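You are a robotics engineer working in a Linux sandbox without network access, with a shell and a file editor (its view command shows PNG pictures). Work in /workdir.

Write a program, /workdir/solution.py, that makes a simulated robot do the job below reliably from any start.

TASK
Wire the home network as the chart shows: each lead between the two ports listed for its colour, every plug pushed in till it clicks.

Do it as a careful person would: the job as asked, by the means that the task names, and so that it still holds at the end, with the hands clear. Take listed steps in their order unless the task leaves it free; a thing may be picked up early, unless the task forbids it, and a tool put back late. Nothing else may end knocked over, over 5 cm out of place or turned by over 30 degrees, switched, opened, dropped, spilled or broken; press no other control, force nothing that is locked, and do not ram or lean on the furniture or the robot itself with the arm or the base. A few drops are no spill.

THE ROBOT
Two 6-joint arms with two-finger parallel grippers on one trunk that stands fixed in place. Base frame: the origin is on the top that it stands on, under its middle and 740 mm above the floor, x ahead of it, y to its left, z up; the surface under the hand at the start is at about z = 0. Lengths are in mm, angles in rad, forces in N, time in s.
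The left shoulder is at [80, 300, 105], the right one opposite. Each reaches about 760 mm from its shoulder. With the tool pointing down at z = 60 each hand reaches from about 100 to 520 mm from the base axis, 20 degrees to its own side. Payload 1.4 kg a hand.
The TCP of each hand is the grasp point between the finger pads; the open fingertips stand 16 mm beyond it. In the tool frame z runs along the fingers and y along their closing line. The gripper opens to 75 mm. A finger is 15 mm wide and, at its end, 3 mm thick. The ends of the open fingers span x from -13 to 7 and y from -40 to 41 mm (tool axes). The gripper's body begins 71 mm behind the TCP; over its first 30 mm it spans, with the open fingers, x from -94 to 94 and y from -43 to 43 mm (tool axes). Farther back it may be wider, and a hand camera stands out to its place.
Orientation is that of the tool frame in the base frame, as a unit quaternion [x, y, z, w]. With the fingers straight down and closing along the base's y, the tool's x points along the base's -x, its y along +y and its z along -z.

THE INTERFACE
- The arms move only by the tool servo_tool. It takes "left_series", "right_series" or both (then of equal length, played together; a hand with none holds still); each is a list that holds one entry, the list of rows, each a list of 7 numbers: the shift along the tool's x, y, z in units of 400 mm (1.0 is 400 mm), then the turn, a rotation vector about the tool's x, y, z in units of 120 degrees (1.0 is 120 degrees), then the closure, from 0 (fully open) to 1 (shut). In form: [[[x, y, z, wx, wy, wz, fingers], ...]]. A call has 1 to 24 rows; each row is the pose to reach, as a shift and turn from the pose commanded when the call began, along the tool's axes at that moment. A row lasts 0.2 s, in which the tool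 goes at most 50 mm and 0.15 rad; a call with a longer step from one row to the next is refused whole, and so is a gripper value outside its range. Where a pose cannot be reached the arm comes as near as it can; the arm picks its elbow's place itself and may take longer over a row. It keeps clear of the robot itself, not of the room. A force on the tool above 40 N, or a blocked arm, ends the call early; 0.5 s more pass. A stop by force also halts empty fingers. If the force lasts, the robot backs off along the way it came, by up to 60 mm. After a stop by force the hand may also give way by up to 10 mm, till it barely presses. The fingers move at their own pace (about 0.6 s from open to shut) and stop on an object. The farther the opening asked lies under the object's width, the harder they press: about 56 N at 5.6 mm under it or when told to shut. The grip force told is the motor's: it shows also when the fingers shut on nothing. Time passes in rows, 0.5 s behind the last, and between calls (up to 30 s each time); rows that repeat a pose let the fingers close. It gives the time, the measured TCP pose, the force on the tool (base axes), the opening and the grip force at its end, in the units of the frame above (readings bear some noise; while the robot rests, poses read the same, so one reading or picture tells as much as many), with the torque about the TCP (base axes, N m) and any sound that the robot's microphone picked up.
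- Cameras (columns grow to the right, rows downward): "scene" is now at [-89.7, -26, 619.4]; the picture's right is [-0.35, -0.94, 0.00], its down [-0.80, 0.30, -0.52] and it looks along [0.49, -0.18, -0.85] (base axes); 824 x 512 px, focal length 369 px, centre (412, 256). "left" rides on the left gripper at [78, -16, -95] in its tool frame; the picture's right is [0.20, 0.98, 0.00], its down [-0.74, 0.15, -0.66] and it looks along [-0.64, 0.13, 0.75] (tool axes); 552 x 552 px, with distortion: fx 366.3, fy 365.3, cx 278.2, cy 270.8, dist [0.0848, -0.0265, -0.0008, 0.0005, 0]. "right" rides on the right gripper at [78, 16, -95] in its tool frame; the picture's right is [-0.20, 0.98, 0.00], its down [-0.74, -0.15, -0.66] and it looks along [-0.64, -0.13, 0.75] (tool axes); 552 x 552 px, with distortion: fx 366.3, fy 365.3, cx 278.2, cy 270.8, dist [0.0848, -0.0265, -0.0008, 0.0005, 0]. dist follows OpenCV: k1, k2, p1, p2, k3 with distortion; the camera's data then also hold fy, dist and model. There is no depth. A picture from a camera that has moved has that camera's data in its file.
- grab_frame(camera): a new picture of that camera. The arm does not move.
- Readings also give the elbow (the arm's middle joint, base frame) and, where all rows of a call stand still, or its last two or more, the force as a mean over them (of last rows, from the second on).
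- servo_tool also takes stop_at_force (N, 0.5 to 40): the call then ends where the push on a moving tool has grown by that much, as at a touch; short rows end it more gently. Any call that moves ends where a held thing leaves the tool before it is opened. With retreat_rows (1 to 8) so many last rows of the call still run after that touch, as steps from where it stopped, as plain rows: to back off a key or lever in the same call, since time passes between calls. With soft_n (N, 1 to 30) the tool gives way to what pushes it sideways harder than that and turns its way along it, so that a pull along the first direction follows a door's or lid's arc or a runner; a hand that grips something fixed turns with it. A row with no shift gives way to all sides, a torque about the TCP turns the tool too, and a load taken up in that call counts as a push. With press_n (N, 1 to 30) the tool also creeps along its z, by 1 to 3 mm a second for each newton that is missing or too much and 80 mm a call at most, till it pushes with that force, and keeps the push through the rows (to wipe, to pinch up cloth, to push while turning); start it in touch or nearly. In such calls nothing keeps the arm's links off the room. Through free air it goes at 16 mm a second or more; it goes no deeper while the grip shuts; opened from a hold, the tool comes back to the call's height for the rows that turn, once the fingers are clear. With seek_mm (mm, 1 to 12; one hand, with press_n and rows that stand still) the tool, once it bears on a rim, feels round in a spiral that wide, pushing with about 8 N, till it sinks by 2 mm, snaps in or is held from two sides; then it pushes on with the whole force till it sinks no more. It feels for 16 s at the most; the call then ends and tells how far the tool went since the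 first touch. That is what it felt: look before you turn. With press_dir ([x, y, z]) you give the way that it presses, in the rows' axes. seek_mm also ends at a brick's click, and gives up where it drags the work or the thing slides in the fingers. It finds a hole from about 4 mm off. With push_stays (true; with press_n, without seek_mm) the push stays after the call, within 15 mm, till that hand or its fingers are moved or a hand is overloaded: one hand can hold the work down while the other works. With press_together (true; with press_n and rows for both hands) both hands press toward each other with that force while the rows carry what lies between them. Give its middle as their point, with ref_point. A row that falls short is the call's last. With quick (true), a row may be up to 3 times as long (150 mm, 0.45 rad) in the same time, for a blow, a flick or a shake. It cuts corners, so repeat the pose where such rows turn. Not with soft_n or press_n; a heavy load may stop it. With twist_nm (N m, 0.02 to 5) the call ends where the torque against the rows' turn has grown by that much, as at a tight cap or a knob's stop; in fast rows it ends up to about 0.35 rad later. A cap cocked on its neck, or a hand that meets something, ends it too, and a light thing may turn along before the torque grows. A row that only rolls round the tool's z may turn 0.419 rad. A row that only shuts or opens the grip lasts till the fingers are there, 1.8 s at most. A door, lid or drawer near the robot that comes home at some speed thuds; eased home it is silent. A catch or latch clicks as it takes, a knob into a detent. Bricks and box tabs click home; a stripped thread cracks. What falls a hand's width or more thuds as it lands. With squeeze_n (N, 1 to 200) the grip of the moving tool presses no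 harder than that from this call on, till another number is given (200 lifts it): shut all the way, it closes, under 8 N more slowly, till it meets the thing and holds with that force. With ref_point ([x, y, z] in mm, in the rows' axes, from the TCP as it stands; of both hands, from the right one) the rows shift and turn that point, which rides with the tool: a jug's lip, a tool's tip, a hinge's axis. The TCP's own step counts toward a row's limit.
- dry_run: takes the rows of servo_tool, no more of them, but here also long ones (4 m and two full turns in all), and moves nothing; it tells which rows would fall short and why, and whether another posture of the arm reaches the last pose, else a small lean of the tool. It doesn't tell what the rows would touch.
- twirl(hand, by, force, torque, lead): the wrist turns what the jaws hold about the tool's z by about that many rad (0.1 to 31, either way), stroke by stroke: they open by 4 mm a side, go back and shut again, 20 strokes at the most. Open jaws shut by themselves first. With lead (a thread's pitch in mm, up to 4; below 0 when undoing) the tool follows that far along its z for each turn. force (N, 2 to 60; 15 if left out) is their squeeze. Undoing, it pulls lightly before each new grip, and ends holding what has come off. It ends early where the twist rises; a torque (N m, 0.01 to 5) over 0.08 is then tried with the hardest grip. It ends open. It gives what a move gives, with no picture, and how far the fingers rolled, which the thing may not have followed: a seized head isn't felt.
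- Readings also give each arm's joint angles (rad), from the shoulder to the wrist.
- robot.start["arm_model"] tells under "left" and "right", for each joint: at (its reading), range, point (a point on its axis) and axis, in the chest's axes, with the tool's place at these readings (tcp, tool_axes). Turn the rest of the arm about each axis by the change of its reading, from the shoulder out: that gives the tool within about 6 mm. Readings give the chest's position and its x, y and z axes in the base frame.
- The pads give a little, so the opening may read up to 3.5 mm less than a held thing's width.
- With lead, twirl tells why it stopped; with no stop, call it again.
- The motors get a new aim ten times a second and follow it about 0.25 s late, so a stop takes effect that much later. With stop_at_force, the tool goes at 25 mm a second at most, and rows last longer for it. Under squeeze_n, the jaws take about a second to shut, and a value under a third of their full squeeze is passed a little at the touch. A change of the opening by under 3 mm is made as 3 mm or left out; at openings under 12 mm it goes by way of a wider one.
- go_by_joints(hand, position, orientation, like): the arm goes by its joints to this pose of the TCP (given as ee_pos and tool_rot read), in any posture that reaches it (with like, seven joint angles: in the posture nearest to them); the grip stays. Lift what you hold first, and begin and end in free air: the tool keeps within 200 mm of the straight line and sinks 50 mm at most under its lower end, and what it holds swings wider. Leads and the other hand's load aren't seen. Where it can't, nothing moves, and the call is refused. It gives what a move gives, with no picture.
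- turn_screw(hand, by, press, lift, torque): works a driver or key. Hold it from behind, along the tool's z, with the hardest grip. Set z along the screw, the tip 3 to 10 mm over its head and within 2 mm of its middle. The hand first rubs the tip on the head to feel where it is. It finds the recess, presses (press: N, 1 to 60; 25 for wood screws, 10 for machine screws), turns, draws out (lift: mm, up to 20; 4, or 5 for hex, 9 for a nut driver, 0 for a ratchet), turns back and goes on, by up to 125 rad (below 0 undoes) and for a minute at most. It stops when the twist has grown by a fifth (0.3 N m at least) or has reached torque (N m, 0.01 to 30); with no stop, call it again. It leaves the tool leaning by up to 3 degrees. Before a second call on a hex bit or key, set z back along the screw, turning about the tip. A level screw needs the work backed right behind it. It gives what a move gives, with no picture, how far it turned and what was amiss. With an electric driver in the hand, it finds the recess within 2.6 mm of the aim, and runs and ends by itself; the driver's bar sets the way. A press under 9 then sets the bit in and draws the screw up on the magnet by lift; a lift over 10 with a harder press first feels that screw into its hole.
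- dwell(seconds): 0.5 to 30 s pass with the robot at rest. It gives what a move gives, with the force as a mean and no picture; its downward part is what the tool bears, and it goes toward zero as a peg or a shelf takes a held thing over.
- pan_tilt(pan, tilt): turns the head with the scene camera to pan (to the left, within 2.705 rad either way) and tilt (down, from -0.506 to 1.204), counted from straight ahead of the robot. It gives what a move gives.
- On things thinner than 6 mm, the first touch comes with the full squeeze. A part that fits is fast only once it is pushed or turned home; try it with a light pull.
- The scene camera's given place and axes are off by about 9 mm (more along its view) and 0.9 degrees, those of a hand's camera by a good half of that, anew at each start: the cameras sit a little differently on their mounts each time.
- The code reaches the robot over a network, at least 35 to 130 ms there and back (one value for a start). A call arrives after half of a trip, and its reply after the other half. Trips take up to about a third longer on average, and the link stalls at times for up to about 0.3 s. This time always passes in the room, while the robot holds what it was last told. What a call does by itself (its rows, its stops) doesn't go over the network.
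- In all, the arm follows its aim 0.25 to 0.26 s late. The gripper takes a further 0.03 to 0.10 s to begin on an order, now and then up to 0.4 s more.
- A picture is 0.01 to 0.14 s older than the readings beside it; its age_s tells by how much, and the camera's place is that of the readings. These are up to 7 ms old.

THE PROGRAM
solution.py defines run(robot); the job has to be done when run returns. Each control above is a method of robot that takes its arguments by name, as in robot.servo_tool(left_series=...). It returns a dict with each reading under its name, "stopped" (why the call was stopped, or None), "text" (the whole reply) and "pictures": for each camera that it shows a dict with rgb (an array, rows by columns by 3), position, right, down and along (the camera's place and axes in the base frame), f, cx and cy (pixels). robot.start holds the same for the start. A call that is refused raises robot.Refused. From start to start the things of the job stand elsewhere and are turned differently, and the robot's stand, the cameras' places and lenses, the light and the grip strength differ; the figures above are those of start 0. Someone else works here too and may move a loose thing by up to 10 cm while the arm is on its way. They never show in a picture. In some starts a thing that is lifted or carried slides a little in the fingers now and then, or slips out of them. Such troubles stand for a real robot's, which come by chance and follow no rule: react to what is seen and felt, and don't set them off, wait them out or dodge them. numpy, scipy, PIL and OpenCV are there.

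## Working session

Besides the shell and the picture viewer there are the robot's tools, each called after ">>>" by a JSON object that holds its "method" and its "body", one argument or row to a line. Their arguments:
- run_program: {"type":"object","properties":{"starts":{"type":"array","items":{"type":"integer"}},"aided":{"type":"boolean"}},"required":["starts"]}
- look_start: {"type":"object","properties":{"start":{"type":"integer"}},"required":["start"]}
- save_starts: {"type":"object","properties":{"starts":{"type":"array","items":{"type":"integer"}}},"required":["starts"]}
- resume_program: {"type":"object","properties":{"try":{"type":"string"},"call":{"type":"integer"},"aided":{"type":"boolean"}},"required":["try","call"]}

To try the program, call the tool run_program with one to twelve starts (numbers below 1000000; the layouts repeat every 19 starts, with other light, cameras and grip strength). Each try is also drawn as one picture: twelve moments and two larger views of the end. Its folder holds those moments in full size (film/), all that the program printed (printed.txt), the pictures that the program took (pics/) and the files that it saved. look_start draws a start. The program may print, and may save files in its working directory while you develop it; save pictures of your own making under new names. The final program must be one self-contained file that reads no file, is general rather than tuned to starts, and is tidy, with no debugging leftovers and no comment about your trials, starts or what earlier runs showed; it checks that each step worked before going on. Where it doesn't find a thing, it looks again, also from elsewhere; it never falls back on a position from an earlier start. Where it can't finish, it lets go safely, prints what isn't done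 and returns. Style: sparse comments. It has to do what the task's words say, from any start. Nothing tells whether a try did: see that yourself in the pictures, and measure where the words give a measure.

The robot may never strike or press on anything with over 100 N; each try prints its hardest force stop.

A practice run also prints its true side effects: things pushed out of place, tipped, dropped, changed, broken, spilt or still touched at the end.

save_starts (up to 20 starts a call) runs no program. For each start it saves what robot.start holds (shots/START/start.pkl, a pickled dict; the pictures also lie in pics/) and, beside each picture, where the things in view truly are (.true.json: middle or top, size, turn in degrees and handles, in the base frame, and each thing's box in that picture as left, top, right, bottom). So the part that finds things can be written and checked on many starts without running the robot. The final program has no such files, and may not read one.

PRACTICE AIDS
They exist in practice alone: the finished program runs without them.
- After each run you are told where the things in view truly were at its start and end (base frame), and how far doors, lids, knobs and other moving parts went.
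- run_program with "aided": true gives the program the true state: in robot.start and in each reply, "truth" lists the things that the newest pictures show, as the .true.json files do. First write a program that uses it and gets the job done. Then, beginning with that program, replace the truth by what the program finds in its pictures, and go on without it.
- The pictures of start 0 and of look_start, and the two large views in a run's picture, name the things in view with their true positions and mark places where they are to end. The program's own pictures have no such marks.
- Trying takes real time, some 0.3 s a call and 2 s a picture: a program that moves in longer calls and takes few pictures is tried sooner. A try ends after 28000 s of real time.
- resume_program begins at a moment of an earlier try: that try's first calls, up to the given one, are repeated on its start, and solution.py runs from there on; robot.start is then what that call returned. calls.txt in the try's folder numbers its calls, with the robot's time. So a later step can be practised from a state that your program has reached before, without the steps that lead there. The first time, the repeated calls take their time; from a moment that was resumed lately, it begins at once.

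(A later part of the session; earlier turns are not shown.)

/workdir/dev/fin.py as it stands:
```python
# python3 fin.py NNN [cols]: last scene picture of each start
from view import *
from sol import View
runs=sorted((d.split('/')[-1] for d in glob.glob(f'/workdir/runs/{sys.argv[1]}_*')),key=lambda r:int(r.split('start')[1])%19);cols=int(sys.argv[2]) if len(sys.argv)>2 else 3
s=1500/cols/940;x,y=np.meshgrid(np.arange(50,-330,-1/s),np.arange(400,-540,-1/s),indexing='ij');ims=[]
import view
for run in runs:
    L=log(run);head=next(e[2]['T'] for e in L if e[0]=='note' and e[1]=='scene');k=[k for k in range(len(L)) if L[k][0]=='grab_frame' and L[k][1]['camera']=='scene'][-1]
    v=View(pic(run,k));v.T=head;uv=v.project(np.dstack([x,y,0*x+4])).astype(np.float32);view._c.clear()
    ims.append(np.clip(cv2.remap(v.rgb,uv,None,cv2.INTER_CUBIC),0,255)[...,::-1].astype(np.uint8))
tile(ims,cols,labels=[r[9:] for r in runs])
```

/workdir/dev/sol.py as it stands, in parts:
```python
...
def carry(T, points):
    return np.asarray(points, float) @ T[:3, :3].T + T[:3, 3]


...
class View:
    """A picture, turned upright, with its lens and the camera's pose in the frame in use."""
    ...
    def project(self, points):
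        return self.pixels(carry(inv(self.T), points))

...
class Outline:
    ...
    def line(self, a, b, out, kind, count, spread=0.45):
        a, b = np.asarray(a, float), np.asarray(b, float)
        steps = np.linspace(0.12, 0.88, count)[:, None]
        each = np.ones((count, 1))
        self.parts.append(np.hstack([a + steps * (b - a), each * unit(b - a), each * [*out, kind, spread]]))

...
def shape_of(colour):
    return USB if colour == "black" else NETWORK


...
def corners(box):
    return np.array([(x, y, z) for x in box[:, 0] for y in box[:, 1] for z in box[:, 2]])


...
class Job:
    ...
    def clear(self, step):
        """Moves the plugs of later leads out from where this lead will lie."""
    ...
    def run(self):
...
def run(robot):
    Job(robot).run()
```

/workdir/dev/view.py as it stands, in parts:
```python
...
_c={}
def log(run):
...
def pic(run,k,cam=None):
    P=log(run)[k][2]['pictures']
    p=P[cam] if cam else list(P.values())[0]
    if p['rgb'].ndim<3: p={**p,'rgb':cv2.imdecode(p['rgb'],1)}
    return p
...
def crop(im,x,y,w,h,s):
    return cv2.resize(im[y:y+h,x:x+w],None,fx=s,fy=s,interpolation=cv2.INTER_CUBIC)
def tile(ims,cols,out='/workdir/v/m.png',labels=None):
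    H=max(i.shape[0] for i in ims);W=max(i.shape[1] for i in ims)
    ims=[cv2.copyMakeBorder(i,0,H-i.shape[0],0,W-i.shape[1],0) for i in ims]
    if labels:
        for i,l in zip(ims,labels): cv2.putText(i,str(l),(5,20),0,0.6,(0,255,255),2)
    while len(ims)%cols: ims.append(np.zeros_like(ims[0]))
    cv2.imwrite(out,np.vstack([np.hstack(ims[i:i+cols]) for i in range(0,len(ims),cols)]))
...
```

>>> {"method": "run_program", "body": {
  "starts": [114,115,117,118,119,120,121,122,125,126,128,129]
}}

```text
start 114: the program ran to its end; ended at 1402 s after 850 calls; force stops 0; side effects: none; picture: runs/047_start114/film.png
truly, at the start (base frame, mm): red patch lead middle [334.0, 148.0, 3.0]; red plug middle [429.0, 173.0, 6.0], turned -87.0 degrees; red plug middle [431.0, 133.0, 6.0], turned -87.0 degrees; yellow patch lead middle [327.0, 272.0, 3.0]; yellow plug middle [419.0, 305.0, 6.0], turned -83.0 degrees; yellow plug middle [424.0, 265.0, 6.0], turned -83.0 degrees; green patch lead middle [349.0, -147.0, 3.0]; green plug middle [441.0, -82.0, 6.0], turned -65.0 degrees; green plug middle [458.0, -118.0, 6.0], turned -65.0 degrees; orange patch lead middle [284.0, 70.0, 3.0]; orange plug middle [396.0, 84.0, 6.0], turned -93.0 degrees; orange plug middle [394.0, 44.0, 6.0], turned -93.0 degrees; blue patch lead middle [275.0, 3.0, 3.0]; blue plug middle [388.0, 8.0, 6.0], turned -98.0 degrees; blue plug middle [383.0, -32.0, 6.0], turned -98.0 degrees; pink patch lead middle [210.0, -282.0, 3.0]
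truly, at the end (base frame, mm): red patch lead middle [384.0, 245.0, 16.0]; red plug middle [478.0, 282.0, 28.0], turned -89.0 degrees; red plug middle [478.0, 208.0, 28.0], turned -91.0 degrees; yellow patch lead middle [384.0, 137.0, 16.0]; yellow plug middle [478.0, 172.0, 28.0], turned -90.0 degrees; yellow plug middle [478.0, 103.0, 28.0], turned -90.0 degrees; green patch lead middle [388.0, -85.0, 17.0]; green plug middle [477.0, 40.0, 28.0], turned -87.0 degrees; green plug middle [478.0, -208.0, 28.0], turned -92.0 degrees; orange patch lead middle [377.0, -84.0, 21.0]; orange plug middle [478.0, 10.0, 28.0], turned -91.0 degrees; orange plug middle [478.0, -178.0, 28.0], turned -91.0 degrees; blue patch lead middle [389.0, -146.0, 22.0]; blue plug middle [478.0, -22.0, 28.0], turned -89.0 degrees; blue plug middle [478.0, -270.0, 28.0], turned -92.0 degrees; pink patch lead middle [389.0, -177.0, 19.0]
plugged 18 failures {} cpu 94 clock 1375

start 115: the program ran to its end; ended at 1541 s after 936 calls; force stops 0; side effects: none; picture: runs/047_start115/film.png
truly, at the start (base frame, mm): red patch lead middle [249.0, 241.0, 5.0]; red plug middle [344.0, 231.0, 6.0], turned -109.0 degrees; red plug middle [338.0, 194.0, 6.0], turned -108.0 degrees; yellow patch lead middle [263.0, 292.0, 5.0]; yellow plug middle [360.0, 320.0, 6.0], turned -84.0 degrees; yellow plug middle [358.0, 282.0, 6.0], turned -83.0 degrees; green patch lead middle [160.0, 8.0, 3.0]; green plug middle [268.0, -23.0, 6.0], turned -115.0 degrees; green plug middle [251.0, -59.0, 6.0], turned -116.0 degrees; orange patch lead middle [210.0, 140.0, 3.0]; orange plug middle [322.0, 152.0, 6.0], turned -94.0 degrees; orange plug middle [319.0, 112.0, 6.0],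 turned -94.0 degrees; blue patch lead middle [184.0, 38.0, 7.0]; blue plug middle [291.0, 73.0, 6.0], turned -82.0 degrees; blue plug middle [297.0, 35.0, 7.0], turned -83.0 degrees; pink patch lead middle [236.0, -245.0, 3.0]
truly, at the end (base frame, mm): red patch lead middle [293.0, 266.0, 16.0]; red plug middle [378.0, 331.0, 28.0], turned -88.0 degrees; red plug middle [378.0, 258.0, 28.0], turned -89.0 degrees; yellow patch lead middle [293.0, 216.0, 19.0]; yellow plug middle [378.0, 222.0, 28.0], turned -90.0 degrees; yellow plug middle [378.0, 153.0, 29.0], turned -90.0 degrees; green patch lead middle [337.0, -14.0, 28.0]; green plug middle [378.0, 90.0, 28.0], turned -89.0 degrees; green plug middle [378.0, -158.0, 28.0], turned -92.0 degrees; orange patch lead middle [277.0, -34.0, 18.0]; orange plug middle [378.0, 59.0, 28.0], turned -90.0 degrees; orange plug middle [378.0, -127.0, 28.0], turned -92.0 degrees; blue patch lead middle [289.0, -96.0, 20.0]; blue plug middle [378.0, 28.0, 28.0], turned -89.0 degrees; blue plug middle [378.0, -220.0, 28.0], turned -92.0 degrees; pink patch lead middle [292.0, -122.0, 18.0]
plugged 18 failures {'black': 1} cpu 115 clock 1513

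start 117: the program ran to its end; ended at 1690 s after 1013 calls; force stops 0; side effects: none; picture: runs/047_start117/film.png
truly, at the start (base frame, mm): red patch lead middle [300.0, 239.0, 3.0]; red plug middle [397.0, 226.0, 6.0], turned -110.0 degrees; red plug middle [384.0, 188.0, 6.0], turned -110.0 degrees; yellow patch lead middle [298.0, 328.0, 3.0]; yellow plug middle [395.0, 312.0, 6.0], turned -111.0 degrees; yellow plug middle [380.0, 275.0, 6.0], turned -111.0 degrees; green patch lead middle [272.0, -71.0, 3.0]; green plug middle [380.0, -38.0, 6.0], turned -83.0 degrees; green plug middle [385.0, -78.0, 6.0], turned -83.0 degrees; orange patch lead middle [337.0, 143.0, 4.0]; orange plug middle [447.0, 154.0, 7.0], turned 102.0 degrees; orange plug middle [443.0, 126.0, 6.0], turned 73.0 degrees; blue patch lead middle [349.0, 57.0, 3.0]; blue plug middle [457.0, 35.0, 6.0], turned -111.0 degrees; blue plug middle [452.0, 10.0, 6.0], turned -107.0 degrees; pink patch lead middle [213.0, -183.0, 3.0]
truly, at the end (base frame, mm): red patch lead middle [384.0, 295.0, 18.0]; red plug middle [478.0, 332.0, 28.0], turned -90.0 degrees; red plug middle [478.0, 258.0, 29.0], turned -90.0 degrees; yellow patch lead middle [384.0, 187.0, 17.0]; yellow plug middle [478.0, 222.0, 28.0], turned -90.0 degrees; yellow plug middle [478.0, 152.0, 28.0], turned -90.0 degrees; green patch lead middle [391.0, -33.0, 16.0]; green plug middle [477.0, 90.0, 28.0], turned -89.0 degrees; green plug middle [478.0, -158.0, 28.0], turned -92.0 degrees; orange patch lead middle [391.0, -34.0, 21.0]; orange plug middle [478.0, -128.0, 28.0], turned -91.0 degrees; orange plug middle [478.0, 59.0, 29.0], turned -90.0 degrees; blue patch lead middle [388.0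, -95.0, 21.0]; blue plug middle [478.0, 28.0, 28.0], turned -89.0 degrees; blue plug middle [477.0, -220.0, 28.0], turned -92.0 degrees; pink patch lead middle [388.0, -128.0, 18.0]
plugged 18 failures {'blue': 1} cpu 112 clock 1660

start 118: the program ran to its end; ended at 2084 s after 1279 calls; force stops 0; side effects: none; picture: runs/047_start118/film.png
truly, at the start (base frame, mm): red patch lead middle [186.0, 360.0, 3.0]; red plug middle [283.0, 345.0, 6.0], turned -111.0 degrees; red plug middle [269.0, 308.0, 6.0], turned -111.0 degrees; yellow patch lead middle [278.0, 477.0, 5.0]; yellow plug middle [363.0, 444.0, 6.0], turned -123.0 degrees; yellow plug middle [341.0, 411.0, 6.0], turned -123.0 degrees; green patch lead middle [182.0, 17.0, 3.0]; green plug middle [274.0, 82.0, 6.0], turned -65.0 degrees; green plug middle [291.0, 46.0, 6.0], turned -65.0 degrees; orange patch lead middle [237.0, 214.0, 3.0]; orange plug middle [344.0, 250.0, 6.0], turned -82.0 degrees; orange plug middle [350.0, 211.0, 6.0], turned -82.0 degrees; blue patch lead middle [231.0, 145.0, 3.0]; blue plug middle [339.0, 175.0, 6.0], turned -85.0 degrees; blue plug middle [343.0, 135.0, 6.0], turned -85.0 degrees; pink patch lead middle [242.0, -160.0, 3.0]
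truly, at the end (base frame, mm): red patch lead middle [284.0, 395.0, 16.0]; red plug middle [378.0, 432.0, 28.0], turned -89.0 degrees; red plug middle [378.0, 358.0, 28.0], turned -91.0 degrees; yellow patch lead middle [288.0, 291.0, 20.0]; yellow plug middle [378.0, 322.0, 28.0], turned -90.0 degrees; yellow plug middle [377.0, 253.0, 28.0], turned -91.0 degrees; green patch lead middle [340.0, 85.0, 25.0]; green plug middle [378.0, 190.0, 28.0], turned -88.0 degrees; green plug middle [378.0, -58.0, 28.0], turned -92.0 degrees; orange patch lead middle [277.0, 62.0, 22.0]; orange plug middle [378.0, 159.0, 28.0], turned -90.0 degrees; orange plug middle [378.0, -28.0, 28.0], turned -92.0 degrees; blue patch lead middle [289.0, 3.0, 23.0]; blue plug middle [378.0, 128.0, 28.0], turned -88.0 degrees; blue plug middle [378.0, -120.0, 28.0], turned -92.0 degrees; pink patch lead middle [289.0, -26.0, 16.0]
plugged 18 failures {'black': 7} cpu 160 clock 2056

start 119: the program ran to its end; ended at 1284 s after 799 calls; force stops 0; side effects: none; picture: runs/047_start119/film.png
truly, at the start (base frame, mm): red patch lead middle [254.0, 249.0, 3.0]; red plug middle [353.0, 246.0, 6.0], turned -104.0 degrees; red plug middle [342.0, 207.0, 6.0], turned -104.0 degrees; yellow patch lead middle [259.0, 318.0, 3.0]; yellow plug middle [352.0, 349.0, 6.0], turned -84.0 degrees; yellow plug middle [357.0, 309.0, 6.0], turned -84.0 degrees; green patch lead middle [223.0, -99.0, 3.0]; green plug middle [310.0, -27.0, 6.0], turned -61.0 degrees; green plug middle [330.0, -62.0, 6.0], turned -61.0 degrees; orange patch lead middle [241.0, 150.0, 3.0]; orange plug middle [352.0, 170.0, 6.0], turned -90.0 degrees; orange plug middle [352.0, 130.0, 6.0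], turned -90.0 degrees; blue patch lead middle [249.0, 69.0, 3.0]; blue plug middle [360.0, 88.0, 6.0], turned -91.0 degrees; blue plug middle [360.0, 48.0, 6.0], turned -90.0 degrees; pink patch lead middle [191.0, -215.0, 3.0]
truly, at the end (base frame, mm): red patch lead middle [334.0, 295.0, 17.0]; red plug middle [428.0, 332.0, 28.0], turned -90.0 degrees; red plug middle [428.0, 258.0, 28.0], turned -90.0 degrees; yellow patch lead middle [334.0, 188.0, 17.0]; yellow plug middle [428.0, 222.0, 28.0], turned -90.0 degrees; yellow plug middle [428.0, 153.0, 29.0], turned -91.0 degrees; green patch lead middle [339.0, -34.0, 16.0]; green plug middle [428.0, 90.0, 28.0], turned -88.0 degrees; green plug middle [428.0, -158.0, 28.0], turned -92.0 degrees; orange patch lead middle [327.0, -35.0, 20.0]; orange plug middle [428.0, 60.0, 28.0], turned -91.0 degrees; orange plug middle [428.0, -128.0, 28.0], turned -91.0 degrees; blue patch lead middle [339.0, -96.0, 21.0]; blue plug middle [428.0, 28.0, 28.0], turned -89.0 degrees; blue plug middle [428.0, -221.0, 28.0], turned -92.0 degrees; pink patch lead middle [339.0, -128.0, 18.0]
plugged 18 failures {} cpu 87 clock 1255

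start 120: the program ran to its end; ended at 2314 s after 1361 calls; force stops 0; side effects: none; picture: runs/047_start120/film.png
truly, at the start (base frame, mm): red patch lead middle [304.0, 293.0, 3.0]; red plug middle [395.0, 330.0, 6.0], turned -80.0 degrees; red plug middle [402.0, 290.0, 6.0], turned -80.0 degrees; yellow patch lead middle [303.0, 430.0, 3.0]; yellow plug middle [400.0, 444.0, 6.0], turned -70.0 degrees; green patch lead middle [285.0, 83.0, 3.0]; green plug middle [398.0, 85.0, 6.0], turned -99.0 degrees; green plug middle [392.0, 46.0, 6.0], turned -99.0 degrees; orange patch lead middle [237.0, 211.0, 3.0]; orange plug middle [343.0, 250.0, 6.0], turned -80.0 degrees; orange plug middle [350.0, 211.0, 6.0], turned -80.0 degrees; blue patch lead middle [211.0, 142.0, 3.0]; blue plug middle [323.0, 152.0, 6.0], turned -93.0 degrees; blue plug middle [320.0, 113.0, 6.0], turned -99.0 degrees; pink patch lead middle [266.0, -83.0, 3.0]; pink plug middle [378.0, -89.0, 6.0], turned -103.0 degrees
truly, at the end (base frame, mm): red patch lead middle [334.0, 395.0, 18.0]; red plug middle [428.0, 432.0, 28.0], turned -90.0 degrees; red plug middle [428.0, 358.0, 29.0], turned -90.0 degrees; yellow patch lead middle [334.0, 287.0, 17.0]; yellow plug middle [428.0, 322.0, 28.0], turned -90.0 degrees; yellow plug middle [428.0, 252.0, 28.0], turned -90.0 degrees; green patch lead middle [339.0, 65.0, 16.0]; green plug middle [427.0, 190.0, 28.0], turned -88.0 degrees; green plug middle [428.0, -58.0, 28.0], turned -92.0 degrees; orange patch lead middle [327.0, 66.0, 20.0]; orange plug middle [428.0, 159.0, 28.0], turned -90.0 degrees; orange plug middle [428.0, -27.0, 28.0], turned -92.0 degrees; blue patch lead middle [339.0, 4.0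, 21.0]; blue plug middle [428.0, 128.0, 28.0], turned -89.0 degrees; blue plug middle [428.0, -120.0, 28.0], turned -92.0 degrees; pink patch lead middle [339.0, -27.0, 18.0]
plugged 18 failures {'black': 6} cpu 144 clock 2285

start 121: the program ran to its end; ended at 2078 s after 1185 calls; force stops 0; side effects: none; picture: runs/047_start121/film.png
truly, at the start (base frame, mm): red patch lead middle [264.0, 202.0, 4.0]; red plug middle [358.0, 229.0, 6.0], turned -86.0 degrees; red plug middle [361.0, 189.0, 6.0], turned -87.0 degrees; yellow patch lead middle [237.0, 330.0, 3.0]; yellow plug middle [335.0, 326.0, 6.0], turned -104.0 degrees; yellow plug middle [325.0, 287.0, 6.0], turned -104.0 degrees; green patch lead middle [230.0, -28.0, 3.0]; green plug middle [343.0, -24.0, 6.0], turned -98.0 degrees; green plug middle [337.0, -64.0, 6.0], turned -98.0 degrees; orange patch lead middle [213.0, 171.0, 4.0]; orange plug middle [312.0, 122.0, 7.0], turned -128.0 degrees; orange plug middle [303.0, 103.0, 6.0], turned -118.0 degrees; blue patch lead middle [297.0, 76.0, 3.0]; blue plug middle [408.0, 101.0, 6.0], turned -110.0 degrees; blue plug middle [394.0, 64.0, 6.0], turned -110.0 degrees; pink patch lead middle [239.0, -202.0, 3.0]
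truly, at the end (base frame, mm): red patch lead middle [335.0, 291.0, 17.0]; red plug middle [428.0, 333.0, 28.0], turned -92.0 degrees; red plug middle [428.0, 258.0, 29.0], turned -90.0 degrees; yellow patch lead middle [333.0, 188.0, 18.0]; yellow plug middle [428.0, 222.0, 28.0], turned -90.0 degrees; yellow plug middle [427.0, 153.0, 29.0], turned -91.0 degrees; green patch lead middle [340.0, -34.0, 14.0]; green plug middle [428.0, 90.0, 28.0], turned -88.0 degrees; green plug middle [428.0, -158.0, 28.0], turned -92.0 degrees; orange patch lead middle [329.0, -30.0, 16.0]; orange plug middle [428.0, 60.0, 28.0], turned -91.0 degrees; orange plug middle [428.0, -127.0, 28.0], turned -92.0 degrees; blue patch lead middle [344.0, -104.0, 21.0]; blue plug middle [428.0, 28.0, 28.0], turned -89.0 degrees; blue plug middle [428.0, -220.0, 28.0], turned -92.0 degrees; pink patch lead middle [354.0, -128.0, 27.0]
plugged 18 failures {'red': 3, 'orange': 1, 'blue': 1, 'purple': 1, 'black': 1} cpu 124 clock 2048

start 122: the program ran to its end; ended at 1579 s after 940 calls; force stops 0; side effects: none; picture: runs/047_start122/film.png
truly, at the start (base frame, mm): red patch lead middle [339.0, 275.0, 3.0]; red plug middle [435.0, 295.0, 6.0], turned -90.0 degrees; red plug middle [435.0, 255.0, 6.0], turned -90.0 degrees; yellow patch lead middle [366.0, 334.0, 3.0]; yellow plug middle [456.0, 373.0, 6.0], turned -79.0 degrees; yellow plug middle [464.0, 334.0, 6.0], turned -79.0 degrees; green patch lead middle [274.0, 51.0, 6.0]; green plug middle [378.0, 14.0, 6.0], turned -121.0 degrees; green plug middle [362.0, -23.0, 6.0], turned -121.0 degrees; orange patch lead middle [299.0, 117.0, 15.0]; orange plug middle [386.0, 187.0, 8.0], turned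 -141.0 degrees; orange plug middle [400.0, 161.0, 7.0], turned -154.0 degrees; blue patch lead middle [352.0, 104.0, 3.0]; blue plug middle [461.0, 76.0, 6.0], turned -114.0 degrees; blue plug middle [444.0, 40.0, 6.0], turned -114.0 degrees; pink patch lead middle [335.0, -270.0, 5.0]
truly, at the end (base frame, mm): red patch lead middle [384.0, 345.0, 18.0]; red plug middle [478.0, 382.0, 28.0], turned -90.0 degrees; red plug middle [478.0, 308.0, 29.0], turned -90.0 degrees; yellow patch lead middle [384.0, 238.0, 18.0]; yellow plug middle [478.0, 272.0, 28.0], turned -90.0 degrees; yellow plug middle [478.0, 203.0, 29.0], turned -91.0 degrees; green patch lead middle [400.0, 5.0, 19.0]; green plug middle [478.0, 140.0, 28.0], turned -88.0 degrees; green plug middle [478.0, -108.0, 28.0], turned -92.0 degrees; orange patch lead middle [392.0, 15.0, 26.0]; orange plug middle [478.0, 110.0, 29.0], turned -90.0 degrees; orange plug middle [478.0, -77.0, 28.0], turned -92.0 degrees; blue patch lead middle [390.0, -48.0, 20.0]; blue plug middle [478.0, 78.0, 28.0], turned -89.0 degrees; blue plug middle [478.0, -170.0, 28.0], turned -92.0 degrees; pink patch lead middle [389.0, -77.0, 17.0]
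plugged 18 failures {'black': 2} cpu 102 clock 1550

start 125: the program ran to its end; ended at 3003 s after 1670 calls; force stops 1, the hardest at 40 N; side effects: none; picture: runs/047_start125/film.png
truly, at the start (base frame, mm): red patch lead middle [300.0, 281.0, 3.0]; red plug middle [398.0, 278.0, 6.0], turned -104.0 degrees; red plug middle [388.0, 239.0, 6.0], turned -103.0 degrees; yellow patch lead middle [233.0, 302.0, 5.0]; yellow plug middle [315.0, 362.0, 6.0], turned -64.0 degrees; yellow plug middle [330.0, 309.0, 8.0], turned -71.0 degrees; green patch lead middle [256.0, -13.0, 4.0]; green plug middle [358.0, 35.0, 7.0], turned -75.0 degrees; green plug middle [369.0, -4.0, 6.0], turned -75.0 degrees; orange patch lead middle [298.0, 184.0, 3.0]; orange plug middle [411.0, 189.0, 6.0], turned -98.0 degrees; orange plug middle [405.0, 149.0, 6.0], turned -98.0 degrees; blue patch lead middle [350.0, 29.0, 3.0]; blue plug middle [453.0, 75.0, 6.0], turned -76.0 degrees; blue plug middle [463.0, 36.0, 6.0], turned -76.0 degrees; pink patch lead middle [315.0, -207.0, 3.0]
truly, at the end (base frame, mm): red patch lead middle [300.0, 281.0, 3.0]; red plug middle [398.0, 278.0, 6.0], turned -104.0 degrees; red plug middle [388.0, 239.0, 6.0], turned -103.0 degrees; yellow patch lead middle [233.0, 302.0, 5.0]; yellow plug middle [315.0, 362.0, 6.0], turned -64.0 degrees; yellow plug middle [330.0, 309.0, 8.0], turned -71.0 degrees; green patch lead middle [392.0, 15.0, 16.0]; green plug middle [478.0, 140.0, 28.0], turned -88.0 degrees; green plug middle [477.0, -108.0, 28.0], turned -93.0 degrees; orange patch lead middle [301.0, 190.0, 3.0]; orange plug middle [412.0, 195.0, 6.0], turned -95.0 degrees; orange plug middle [412.0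, 180.0, 6.0], turned -88.0 degrees; blue patch lead middle [352.0, 11.0, 14.0]; blue plug middle [311.0, -136.0, 7.0], turned 161.0 degrees; blue plug middle [478.0, 78.0, 28.0], turned -89.0 degrees; pink patch lead middle [390.0, -72.0, 20.0]
TIME LIMIT
plugged 11 failures {'green': 1, 'blue': 5, 'teal': 4, 'black': 8} cpu 149 clock 2996

start 126: the program ran to its end; ended at 2030 s after 1161 calls; force stops 0; side effects: none; picture: runs/047_start126/film.png
truly, at the start (base frame, mm): red patch lead middle [266.0, 284.0, 3.0]; red plug middle [364.0, 276.0, 6.0], turned -107.0 degrees; red plug middle [352.0, 238.0, 6.0], turned -107.0 degrees; yellow patch lead middle [360.0, 300.0, 3.0]; yellow plug middle [440.0, 280.0, 6.0], turned -95.0 degrees; yellow plug middle [437.0, 240.0, 6.0], turned -95.0 degrees; green patch lead middle [299.0, -68.0, 3.0]; green plug middle [378.0, 12.0, 6.0], turned -55.0 degrees; green plug middle [401.0, -21.0, 6.0], turned -55.0 degrees; orange patch lead middle [342.0, 211.0, 3.0]; orange plug middle [455.0, 198.0, 6.0], turned -112.0 degrees; orange plug middle [440.0, 161.0, 6.0], turned -112.0 degrees; blue patch lead middle [310.0, 120.0, 3.0]; blue plug middle [422.0, 108.0, 6.0], turned -107.0 degrees; blue plug middle [410.0, 69.0, 6.0], turned -107.0 degrees; pink patch lead middle [335.0, -197.0, 9.0]
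truly, at the end (base frame, mm): red patch lead middle [384.0, 345.0, 16.0]; red plug middle [478.0, 382.0, 28.0], turned -89.0 degrees; red plug middle [478.0, 308.0, 28.0], turned -91.0 degrees; yellow patch lead middle [396.0, 246.0, 20.0]; yellow plug middle [478.0, 202.0, 28.0], turned -89.0 degrees; yellow plug middle [477.0, 271.0, 28.0], turned -88.0 degrees; green patch lead middle [400.0, 2.0, 25.0]; green plug middle [478.0, 141.0, 28.0], turned -90.0 degrees; green plug middle [477.0, -108.0, 27.0], turned -93.0 degrees; orange patch lead middle [408.0, 28.0, 40.0]; orange plug middle [478.0, 109.0, 29.0], turned -90.0 degrees; orange plug middle [478.0, -78.0, 28.0], turned 89.0 degrees; blue patch lead middle [401.0, -23.0, 33.0]; blue plug middle [478.0, 79.0, 28.0], turned -91.0 degrees; blue plug middle [478.0, -170.0, 28.0], turned -92.0 degrees; pink patch lead middle [406.0, -72.0, 32.0]
plugged 18 failures {'orange': 1, 'pink': 2} cpu 120 clock 1999

start 128: the program ran to its end; ended at 1592 s after 973 calls; force stops 0; side effects: none; picture: runs/047_start128/film.png
truly, at the start (base frame, mm): red patch lead middle [365.0, 255.0, 3.0]; red plug middle [462.0, 235.0, 6.0], turned -113.0 degrees; red plug middle [445.0, 199.0, 6.0], turned -115.0 degrees; yellow patch lead middle [258.0, 287.0, 4.0]; yellow plug middle [340.0, 339.0, 6.0], turned -69.0 degrees; yellow plug middle [353.0, 308.0, 6.0], turned -66.0 degrees; green patch lead middle [317.0, -66.0, 3.0]; green plug middle [421.0, -34.0, 6.0], turned -74.0 degrees; green plug middle [431.0, -73.0, 6.0], turned -74.0 degrees; orange patch lead middle [280.0, 125.0, 4.0]; orange plug middle [394.0, 145.0, 6.0], turned -86.0 degrees; orange plug middle [387.0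, 123.0, 6.0], turned -79.0 degrees; blue patch lead middle [282.0, 73.0, 4.0]; blue plug middle [393.0, 69.0, 6.0], turned -102.0 degrees; blue plug middle [389.0, 31.0, 6.0], turned -102.0 degrees; pink patch lead middle [337.0, -262.0, 3.0]
truly, at the end (base frame, mm): red patch lead middle [384.0, 294.0, 17.0]; red plug middle [478.0, 332.0, 28.0], turned -89.0 degrees; red plug middle [478.0, 258.0, 29.0], turned -90.0 degrees; yellow patch lead middle [384.0, 188.0, 17.0]; yellow plug middle [478.0, 222.0, 28.0], turned -90.0 degrees; yellow plug middle [478.0, 153.0, 28.0], turned -90.0 degrees; green patch lead middle [392.0, -29.0, 15.0]; green plug middle [478.0, 90.0, 28.0], turned -89.0 degrees; green plug middle [478.0, -158.0, 28.0], turned -92.0 degrees; orange patch lead middle [377.0, -34.0, 19.0]; orange plug middle [478.0, 59.0, 28.0], turned -90.0 degrees; orange plug middle [478.0, -128.0, 28.0], turned -91.0 degrees; blue patch lead middle [389.0, -96.0, 20.0]; blue plug middle [478.0, 28.0, 28.0], turned -88.0 degrees; blue plug middle [478.0, -220.0, 28.0], turned -92.0 degrees; pink patch lead middle [389.0, -127.0, 18.0]
plugged 18 failures {'black': 2} cpu 113 clock 1566

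start 129: the program ran to its end; ended at 1791 s after 1061 calls; force stops 0; side effects: none; picture: runs/047_start129/film.png
truly, at the start (base frame, mm): red patch lead middle [303.0, 148.0, 3.0]; red plug middle [398.0, 174.0, 6.0], turned -86.0 degrees; red plug middle [400.0, 135.0, 6.0], turned -86.0 degrees; yellow patch lead middle [340.0, 288.0, 3.0]; yellow plug middle [436.0, 307.0, 6.0], turned -90.0 degrees; yellow plug middle [436.0, 267.0, 6.0], turned -90.0 degrees; green patch lead middle [306.0, -95.0, 4.0]; green plug middle [405.0, -46.0, 6.0], turned -79.0 degrees; green plug middle [424.0, -101.0, 7.0], turned -84.0 degrees; orange patch lead middle [281.0, 71.0, 3.0]; orange plug middle [393.0, 96.0, 6.0], turned -86.0 degrees; orange plug middle [391.0, 55.0, 6.0], turned -86.0 degrees; blue patch lead middle [316.0, 45.0, 5.0]; blue plug middle [432.0, 17.0, 6.0], turned -111.0 degrees; blue plug middle [401.0, -21.0, 6.0], turned -113.0 degrees; pink patch lead middle [354.0, -295.0, 3.0]
truly, at the end (base frame, mm): red patch lead middle [384.0, 245.0, 17.0]; red plug middle [478.0, 282.0, 28.0], turned -90.0 degrees; red plug middle [478.0, 208.0, 28.0], turned -90.0 degrees; yellow patch lead middle [384.0, 138.0, 17.0]; yellow plug middle [478.0, 172.0, 28.0], turned -91.0 degrees; yellow plug middle [478.0, 103.0, 29.0], turned -90.0 degrees; green patch lead middle [412.0, -104.0, 19.0]; green plug middle [478.0, -208.0, 28.0], turned -92.0 degrees; green plug middle [478.0, 40.0, 28.0], turned -89.0 degrees; orange patch lead middle [376.0, -87.0, 34.0]; orange plug middle [478.0, 10.0, 29.0], turned -90.0 degrees; orange plug middle [478.0, -178.0, 28.0], turned -91.0 degrees; blue patch lead middle [390.0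, -146.0, 31.0]; blue plug middle [478.0, -22.0, 28.0], turned -90.0 degrees; blue plug middle [478.0, -270.0, 28.0], turned -92.0 degrees; pink patch lead middle [397.0, -175.0, 29.0]
plugged 18 failures {'pink': 2, 'teal': 1} cpu 103 clock 1762
```

```bash
cd /workdir && grep -c BUG runs/047_*/trace.txt | tr '\n' ' '; python3 dev/su.py 047_start125 0 80 | cut -c1-250
```

```text
runs/047_start114/trace.txt:0 runs/047_start115/trace.txt:0 runs/047_start117/trace.txt:0 runs/047_start118/trace.txt:0 runs/047_start119/trace.txt:0 runs/047_start120/trace.txt:0 runs/047_start121/trace.txt:0 runs/047_start122/trace.txt:0 runs/047_start125/trace.txt:0 runs/047_start126/trace.txt:0 runs/047_start128/trace.txt:0 runs/047_start129/trace.txt:0 155 green R <-97 -92 4|15 -2> at6 shallow w13.5@6 lay<-228 -140 6|0 0>
ok 219 pur>sw7 pur>paC blu>lay blu>lay gre>paB
506 green L <-170 -23 5|60 -2> h-22 at6 shallow COV w17.7@5 BEAR17.3 w14.6@7 > sw3,,,.,,.,,.,,.,,.,,., !!plug_in:slipped lay<-92 -16 6|55 0> short:sw3=inf
ok 669 gre>sw3 pin>sw6
788 pink R <-84 -247 2|-43 3> room-0.8 w13.9 > paE*
ok 838 tea>sw8 tea>lay
932 teal R <-140 -326 6|-75 -1> at12 room2.4 l0.5 w13.9 lay<-180 -372 6|-85 0>
1094 black R <-200 -242 4|140 0> h-22 at12 room0.9 COV w15.6 > baUSB,, !!plug_in:missed its port lay<-108 -384 4|0 0> short:baUSB=inf
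1192 black R <-115 -385 2|6 1> h22 at12 shallow room2.6 COV w19.4@4 w0.0@12 w18.2@8 w0.0@12 !!pick:grip missed
1434 black R <-110 -384 2|19 2> h-22 at1 COV w18.4 w0.0@10 w0.0@7 w15.6 > baUSB,,,.,,.,,.,,.,,.,,.,,., !!plug_in:missed its port lay<-100 -412 4|0 0> short:baUSB=inf
1564 black R <-100 -399 4|18 2> light w15.8 LEAN<-84 -396 4|0 0> BEAR15.8 held<27 -0 8|0 -7> STATION<-185 -305 110|76 -30> SPIN10 w0.0 w3.6 w8.2 SPIN10 w15.0 w15.0 STUDY > baUSB,,.,,.,,.,,.,,.,,.,,.,,., !!plug_in:missed its port lay<-84 -396 4|0 0> s
1761 black R <-78 -388 -0|12 6> light h25 at6 shallow L L L w0.0@12 w12.9@12 !!pick:grip missed
1816 black R <-85 -400 3|20 1> light h-25 at12 w16.3 LEAN<-168 -372 4|0 0> BEAR15.6 held<17 -0 5|0 -3> > baUSB,,.,,,.,,.,,.,,.,,.,,., !!plug_in:missed its port lay<-168 -372 4|0 0> short:baUSB=inf
2031 black R <-174 -370 17|3 -1> w16.0@6 STATION<-185 -280 110|76 -30> SPIN10 w3.6 (thud) w8.4 SPIN10 w13.5 w15.0 STUDY > baUSB,,.,,.,,,,.,,.,,.,,., !!plug_in:missed its port lay<-112 -432 4|0 0> short:baUSB=inf
2178 black R <-115 -431 2|1 4> h22 room2.1 w15.8 > baUSB*
2233 black R <-179 -369 3|127 1> light h-25 at12 w16.1 LEAN<-188 -292 4|100 0> BEAR15.8 held<14 -1 5|0 -5> > seUSB,,,.,,.,,.,,.,,,.,,., !!plug_in:missed its port lay<-188 -292 4|100 0> short:seUSB=inf
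2355 black R <-168 -326 2|100 5> light h25 w15.8 STATION<-150 -305 110|76 -30> SPIN10 w0.0 w0.2 w3.6 w8.0 SPIN10 w15.6 w15.0 STUDY > seUSB.*
2460 teal R <-133 -420 7|-132 3> light h25 w13.9 LEAN<-124 -336 6|-70 0> BEAR13.7 held<27 0 13|0 -12> > seLAN,,,.,,.,,.,,.,,,.,, !!plug_in:missed its port lay<-124 -336 6|-70 0> short:seLAN=inf
2565 teal R <-117 -353 -0|-67 10> h22 w13.9 > seLAN,,.,,.,,.,,.,,.,,,,., !!plug_in:missed its port lay<-156 -304 6|-70 0> short:seLAN=inf
2661 teal R <-151 -351 0|-77 9> light w13.9 > seLAN,,,,.,,.,,.,,.,,.,, !!plug_in:missed its port lay<-136 -316 6|-70 0> short:seLAN=inf
2755 teal R <-127 -345 -0|-68 9> light w13.9 > seLAN,,,,.,,.,,.,,.,,.,,., !!plug_in:missed its port lay<-184 -364 6|-85 0> short:seLAN=inf
2852 teal R <-184 -368 1|-89 8> w13.9 STATION<-185 -130 110|76 -30> SPIN10 w7.8 w11.2 SPIN10 w10.6 w13.1 STUDY l0.8 l1.0 SPIN01 w11.0 w11.6 SPIN01 w7.0 w13.5 STUDY l2.9 l3.3 > seLAN,,.,... push*
3008 blue R <-72 64 15|74 -7> room-1.3 COV L L L w0.0@15 w0.0@10 w0.0@9 w0.2@8 !!pick:grip missed
3077 blue R <-85 77 8|78 -3> h22 at12 shallow room3.7 COV w13.9 !!plug_end:out of reach lay<-184 8 6|0 0>
3118 blue L <-184 -16 6|-25 -2> h22 at6 shallow room0.3 STOP !!descend:fingers met some
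3145 blue R <-183 -11 17|-4 -9> h22 at12 w13.7@14 > sw5,,,.,,.,,.,,.,,.,,.,,., !!plug_in:missed its port lay<-208 52 6|0 0> MEND sw5 push !!push_home:slipped
3264 blue L <-206 52 2|1 2> light w13.9 LEAN<-184 44 6|0 0> BEAR13.9 held<30 -0 14|-1 -14> STATION<-185 -55 110|-76 -30> SPIN00 w11.0 w13.5 STUDY l4.0 l3.9 > sw5*
3362 blue L <-185 -110 8|-126 -0> at6 shallow w13.7@5 lay<-180 -284 6|-70 0>
```

```bash
cd /workdir/dev && python3 fin.py 047 3
```

```text
(no output)
```

View /workdir/v/m.png

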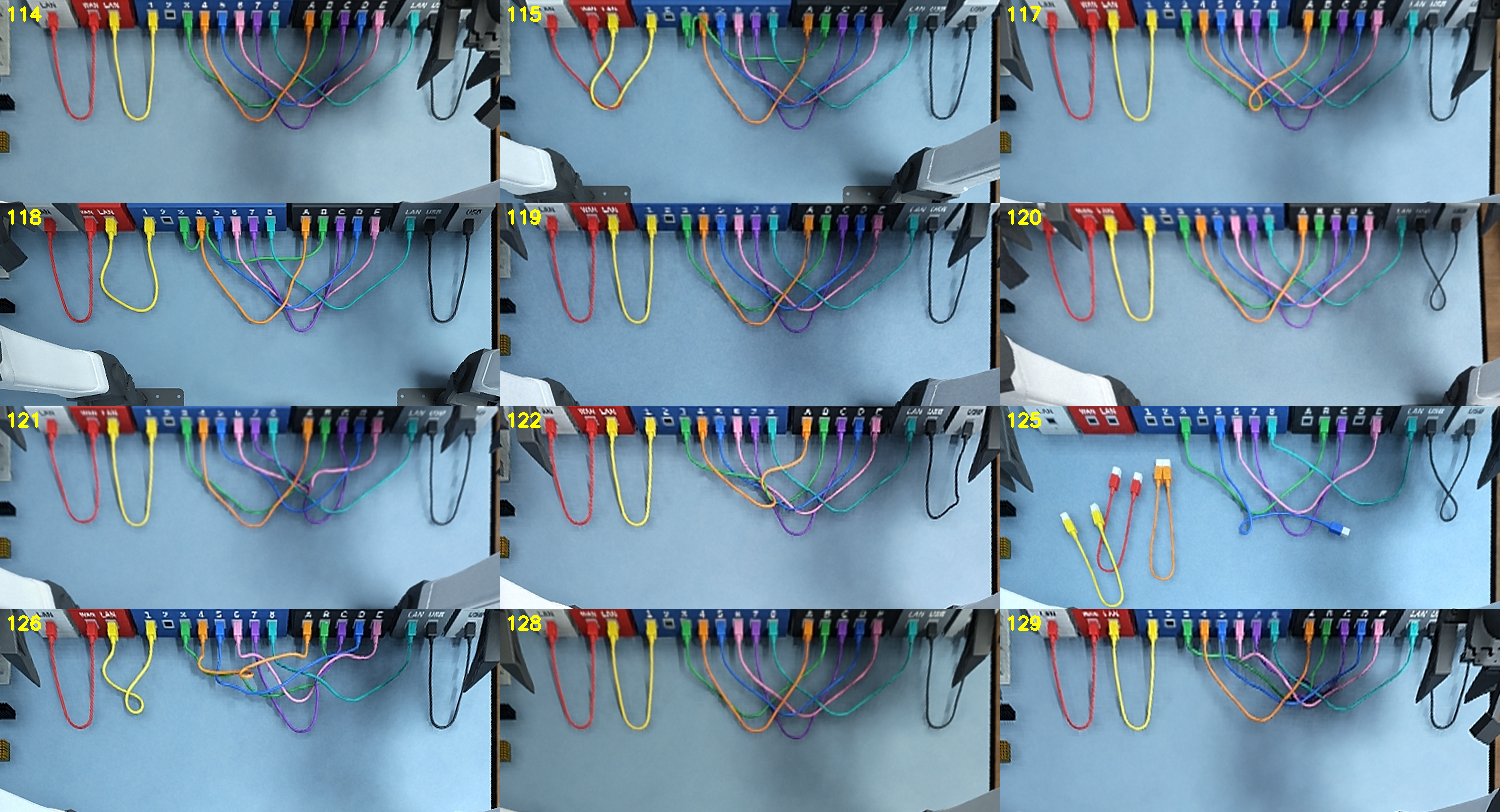

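```bash
cd /workdir && awk '$1>=2565 && $1<=2650' runs/047_start125/trace.txt | cut -c1-140 | grep -v rock; awk '$1>=2661 && $1<=2700' runs/047_start125/trace.txt | cut -c1-140 | grep -E "refit|latch|gauge"
```

```text
2565 2031   locate -> (<-116.6 -352.6 -0.4 | -67 10 -1>) 
2565 2031   pick R teal <-116.6 -352.6 -0.4 | -67 10 -1> (0.52,0.38) False
2570 2031    fingers -> (3,False,-0.25,31.30,5.50) 
2572 2053    table -0.2 -> -0.1
2575 2053    latch_up -> 3.37 
2578 2057    shut R 4 -> None w 13.9 z 0.7
2580 2060    shut R 20 -> None w 13.5 z 0.7
2584 2060    refit R -> (<-112.1 -347.4 8.4 | -43 2 -0>,0.28) held <33.8 -0.3 7.6 | 0 2 0>
2584 2060    latch_up -> 3.83 
2588 2066   plug_in R server LAN
2593 2066    refit R -> (<-15.5 -359.9 42.6 | 0 -1 0>,0.38) held <33.8 -0.2 7.6 | 0 1 0>
2596 2066     offset R server LAN -> [2.28 0.68 15.20] 
2597 2073    gauge R server LAN -> None held <32.1 0.0 8.2 | 0 1 0>
2600 2073    offset R server LAN -> [0.93 0.35 0.72] 
2603 2079    offset R server LAN -> [0.89 0.31 0.84] 
2606 2079    offset R server LAN -> [1.09 -1.08 0.47] 
2609 2086    offset R server LAN -> [0.88 -1.15 0.52] 
2612 2086    offset R server LAN -> [1.18 1.07 1.30] 
2615 2093    offset R server LAN -> [1.08 0.91 1.41] 
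2618 2093    offset R server LAN -> [0.57 0.17 -1.76] 
2621 2100    offset R server LAN -> [0.67 0.21 -1.78] 
2624 2100    offset R server LAN -> [0.83 0.16 0.58] 
2627 2107    offset R server LAN -> [1.01 0.10 0.56] 
2630 2107    offset R server LAN -> [0.89 0.39 -0.84] 
2633 2107    offset R server LAN -> [3.11 -0.20 5.19] 
2636 2107    offset R server LAN -> [0.90 -1.10 -4.34] 
2639 2121    offset R server LAN -> [0.83 -1.13 -4.27] 
2639 2121   plug_in MISHAP the plug missed its port
2639 2121  plug_end MISHAP the plug missed its port
2639 2121  put_down R
2642 2129   lay R <-156.0 -304.0 6.0 | -70 0 0>
2645 2135  inspect (server LAN)
2672 2158    latch_up -> 1.12 
2681 2165    refit R -> (<-155.3 -351.7 4.0 | -71 11 -0>,0.93) held <28.9 0.3 15.3 | 1 -12 -0>
2681 2165    latch_up -> 1.52 
2690 2172    refit R -> (<-15.4 -359.2 42.1 | 0 -0 0>,0.34) held <28.8 0.4 15.3 | 1 -12 -0>
2694 2179    gauge R server LAN -> None held <31.4 0.0 14.6 | 1 -12 -0>
```

```bash
cd /workdir/dev && cat > hv.py <<'EOF'
# python3 hv.py cols size RUN:k:k ... : hand pictures with the held estimate noted at the NEXT look (env H,G,N)
from view import *
import view
from sol import *
cols,size=int(sys.argv[1]),int(sys.argv[2]);ims=[];lab=[];H=int(os.environ.get('H',100));G=float(os.environ.get('G',0.7))
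for a in sys.argv[3:]:
    run,*ks=a.split(':');run=run if '_' in run else os.environ['R']+'_start'+run;L=log(run)
    for k in map(int,ks):
        while L[k][0]!='note' or isinstance(L[k][1],str): k-=1
        n=L[k][2];v=View(pic(run,L[k][1]));v.T=n['mount']
        nx=next((e[2] for e in L[k+1:k+40] if e[0]=='note' and e[2].get('side')==n['side']),n);held=nx['held'] if nx['held'] is not None else n['held']
        col=next(e[2]['colour'] for e in L[k+3::-1] if e[0]=='plug')
        cx,cy=276,300;s=size/2/H
        im=crop(np.uint8(255*(v.rgb[...,::-1]/255)**G),cx-H,cy-H,2*H,2*H,s);sh=shape_of(col)
        for box in (sh.nose_box,sh.body_box) if held is not None and not os.environ.get('N') else ():
            p=(v.project(carry(held,corners(box)))-(cx-H,cy-H)+0.5)*s
            for i,j in((1,3),(3,7),(7,5),(5,1),(0,1),(2,3),(0,2))[:4+3*(box is sh.body_box)]: cv2.line(im,tuple(np.int32(p[i]*16)),tuple(np.int32(p[j]*16)),(0,255,255),1,cv2.LINE_AA,4)
        ims.append(im);lab.append(f'{run[9:]}:{k}')
    view._c.clear()
tile(ims,cols,labels=lab)
EOF
R=047 python3 hv.py 5 276 125:2500:2575:2584:2593:2600:2681:2690:2700:2790:2960
```

```text
(no output)
```

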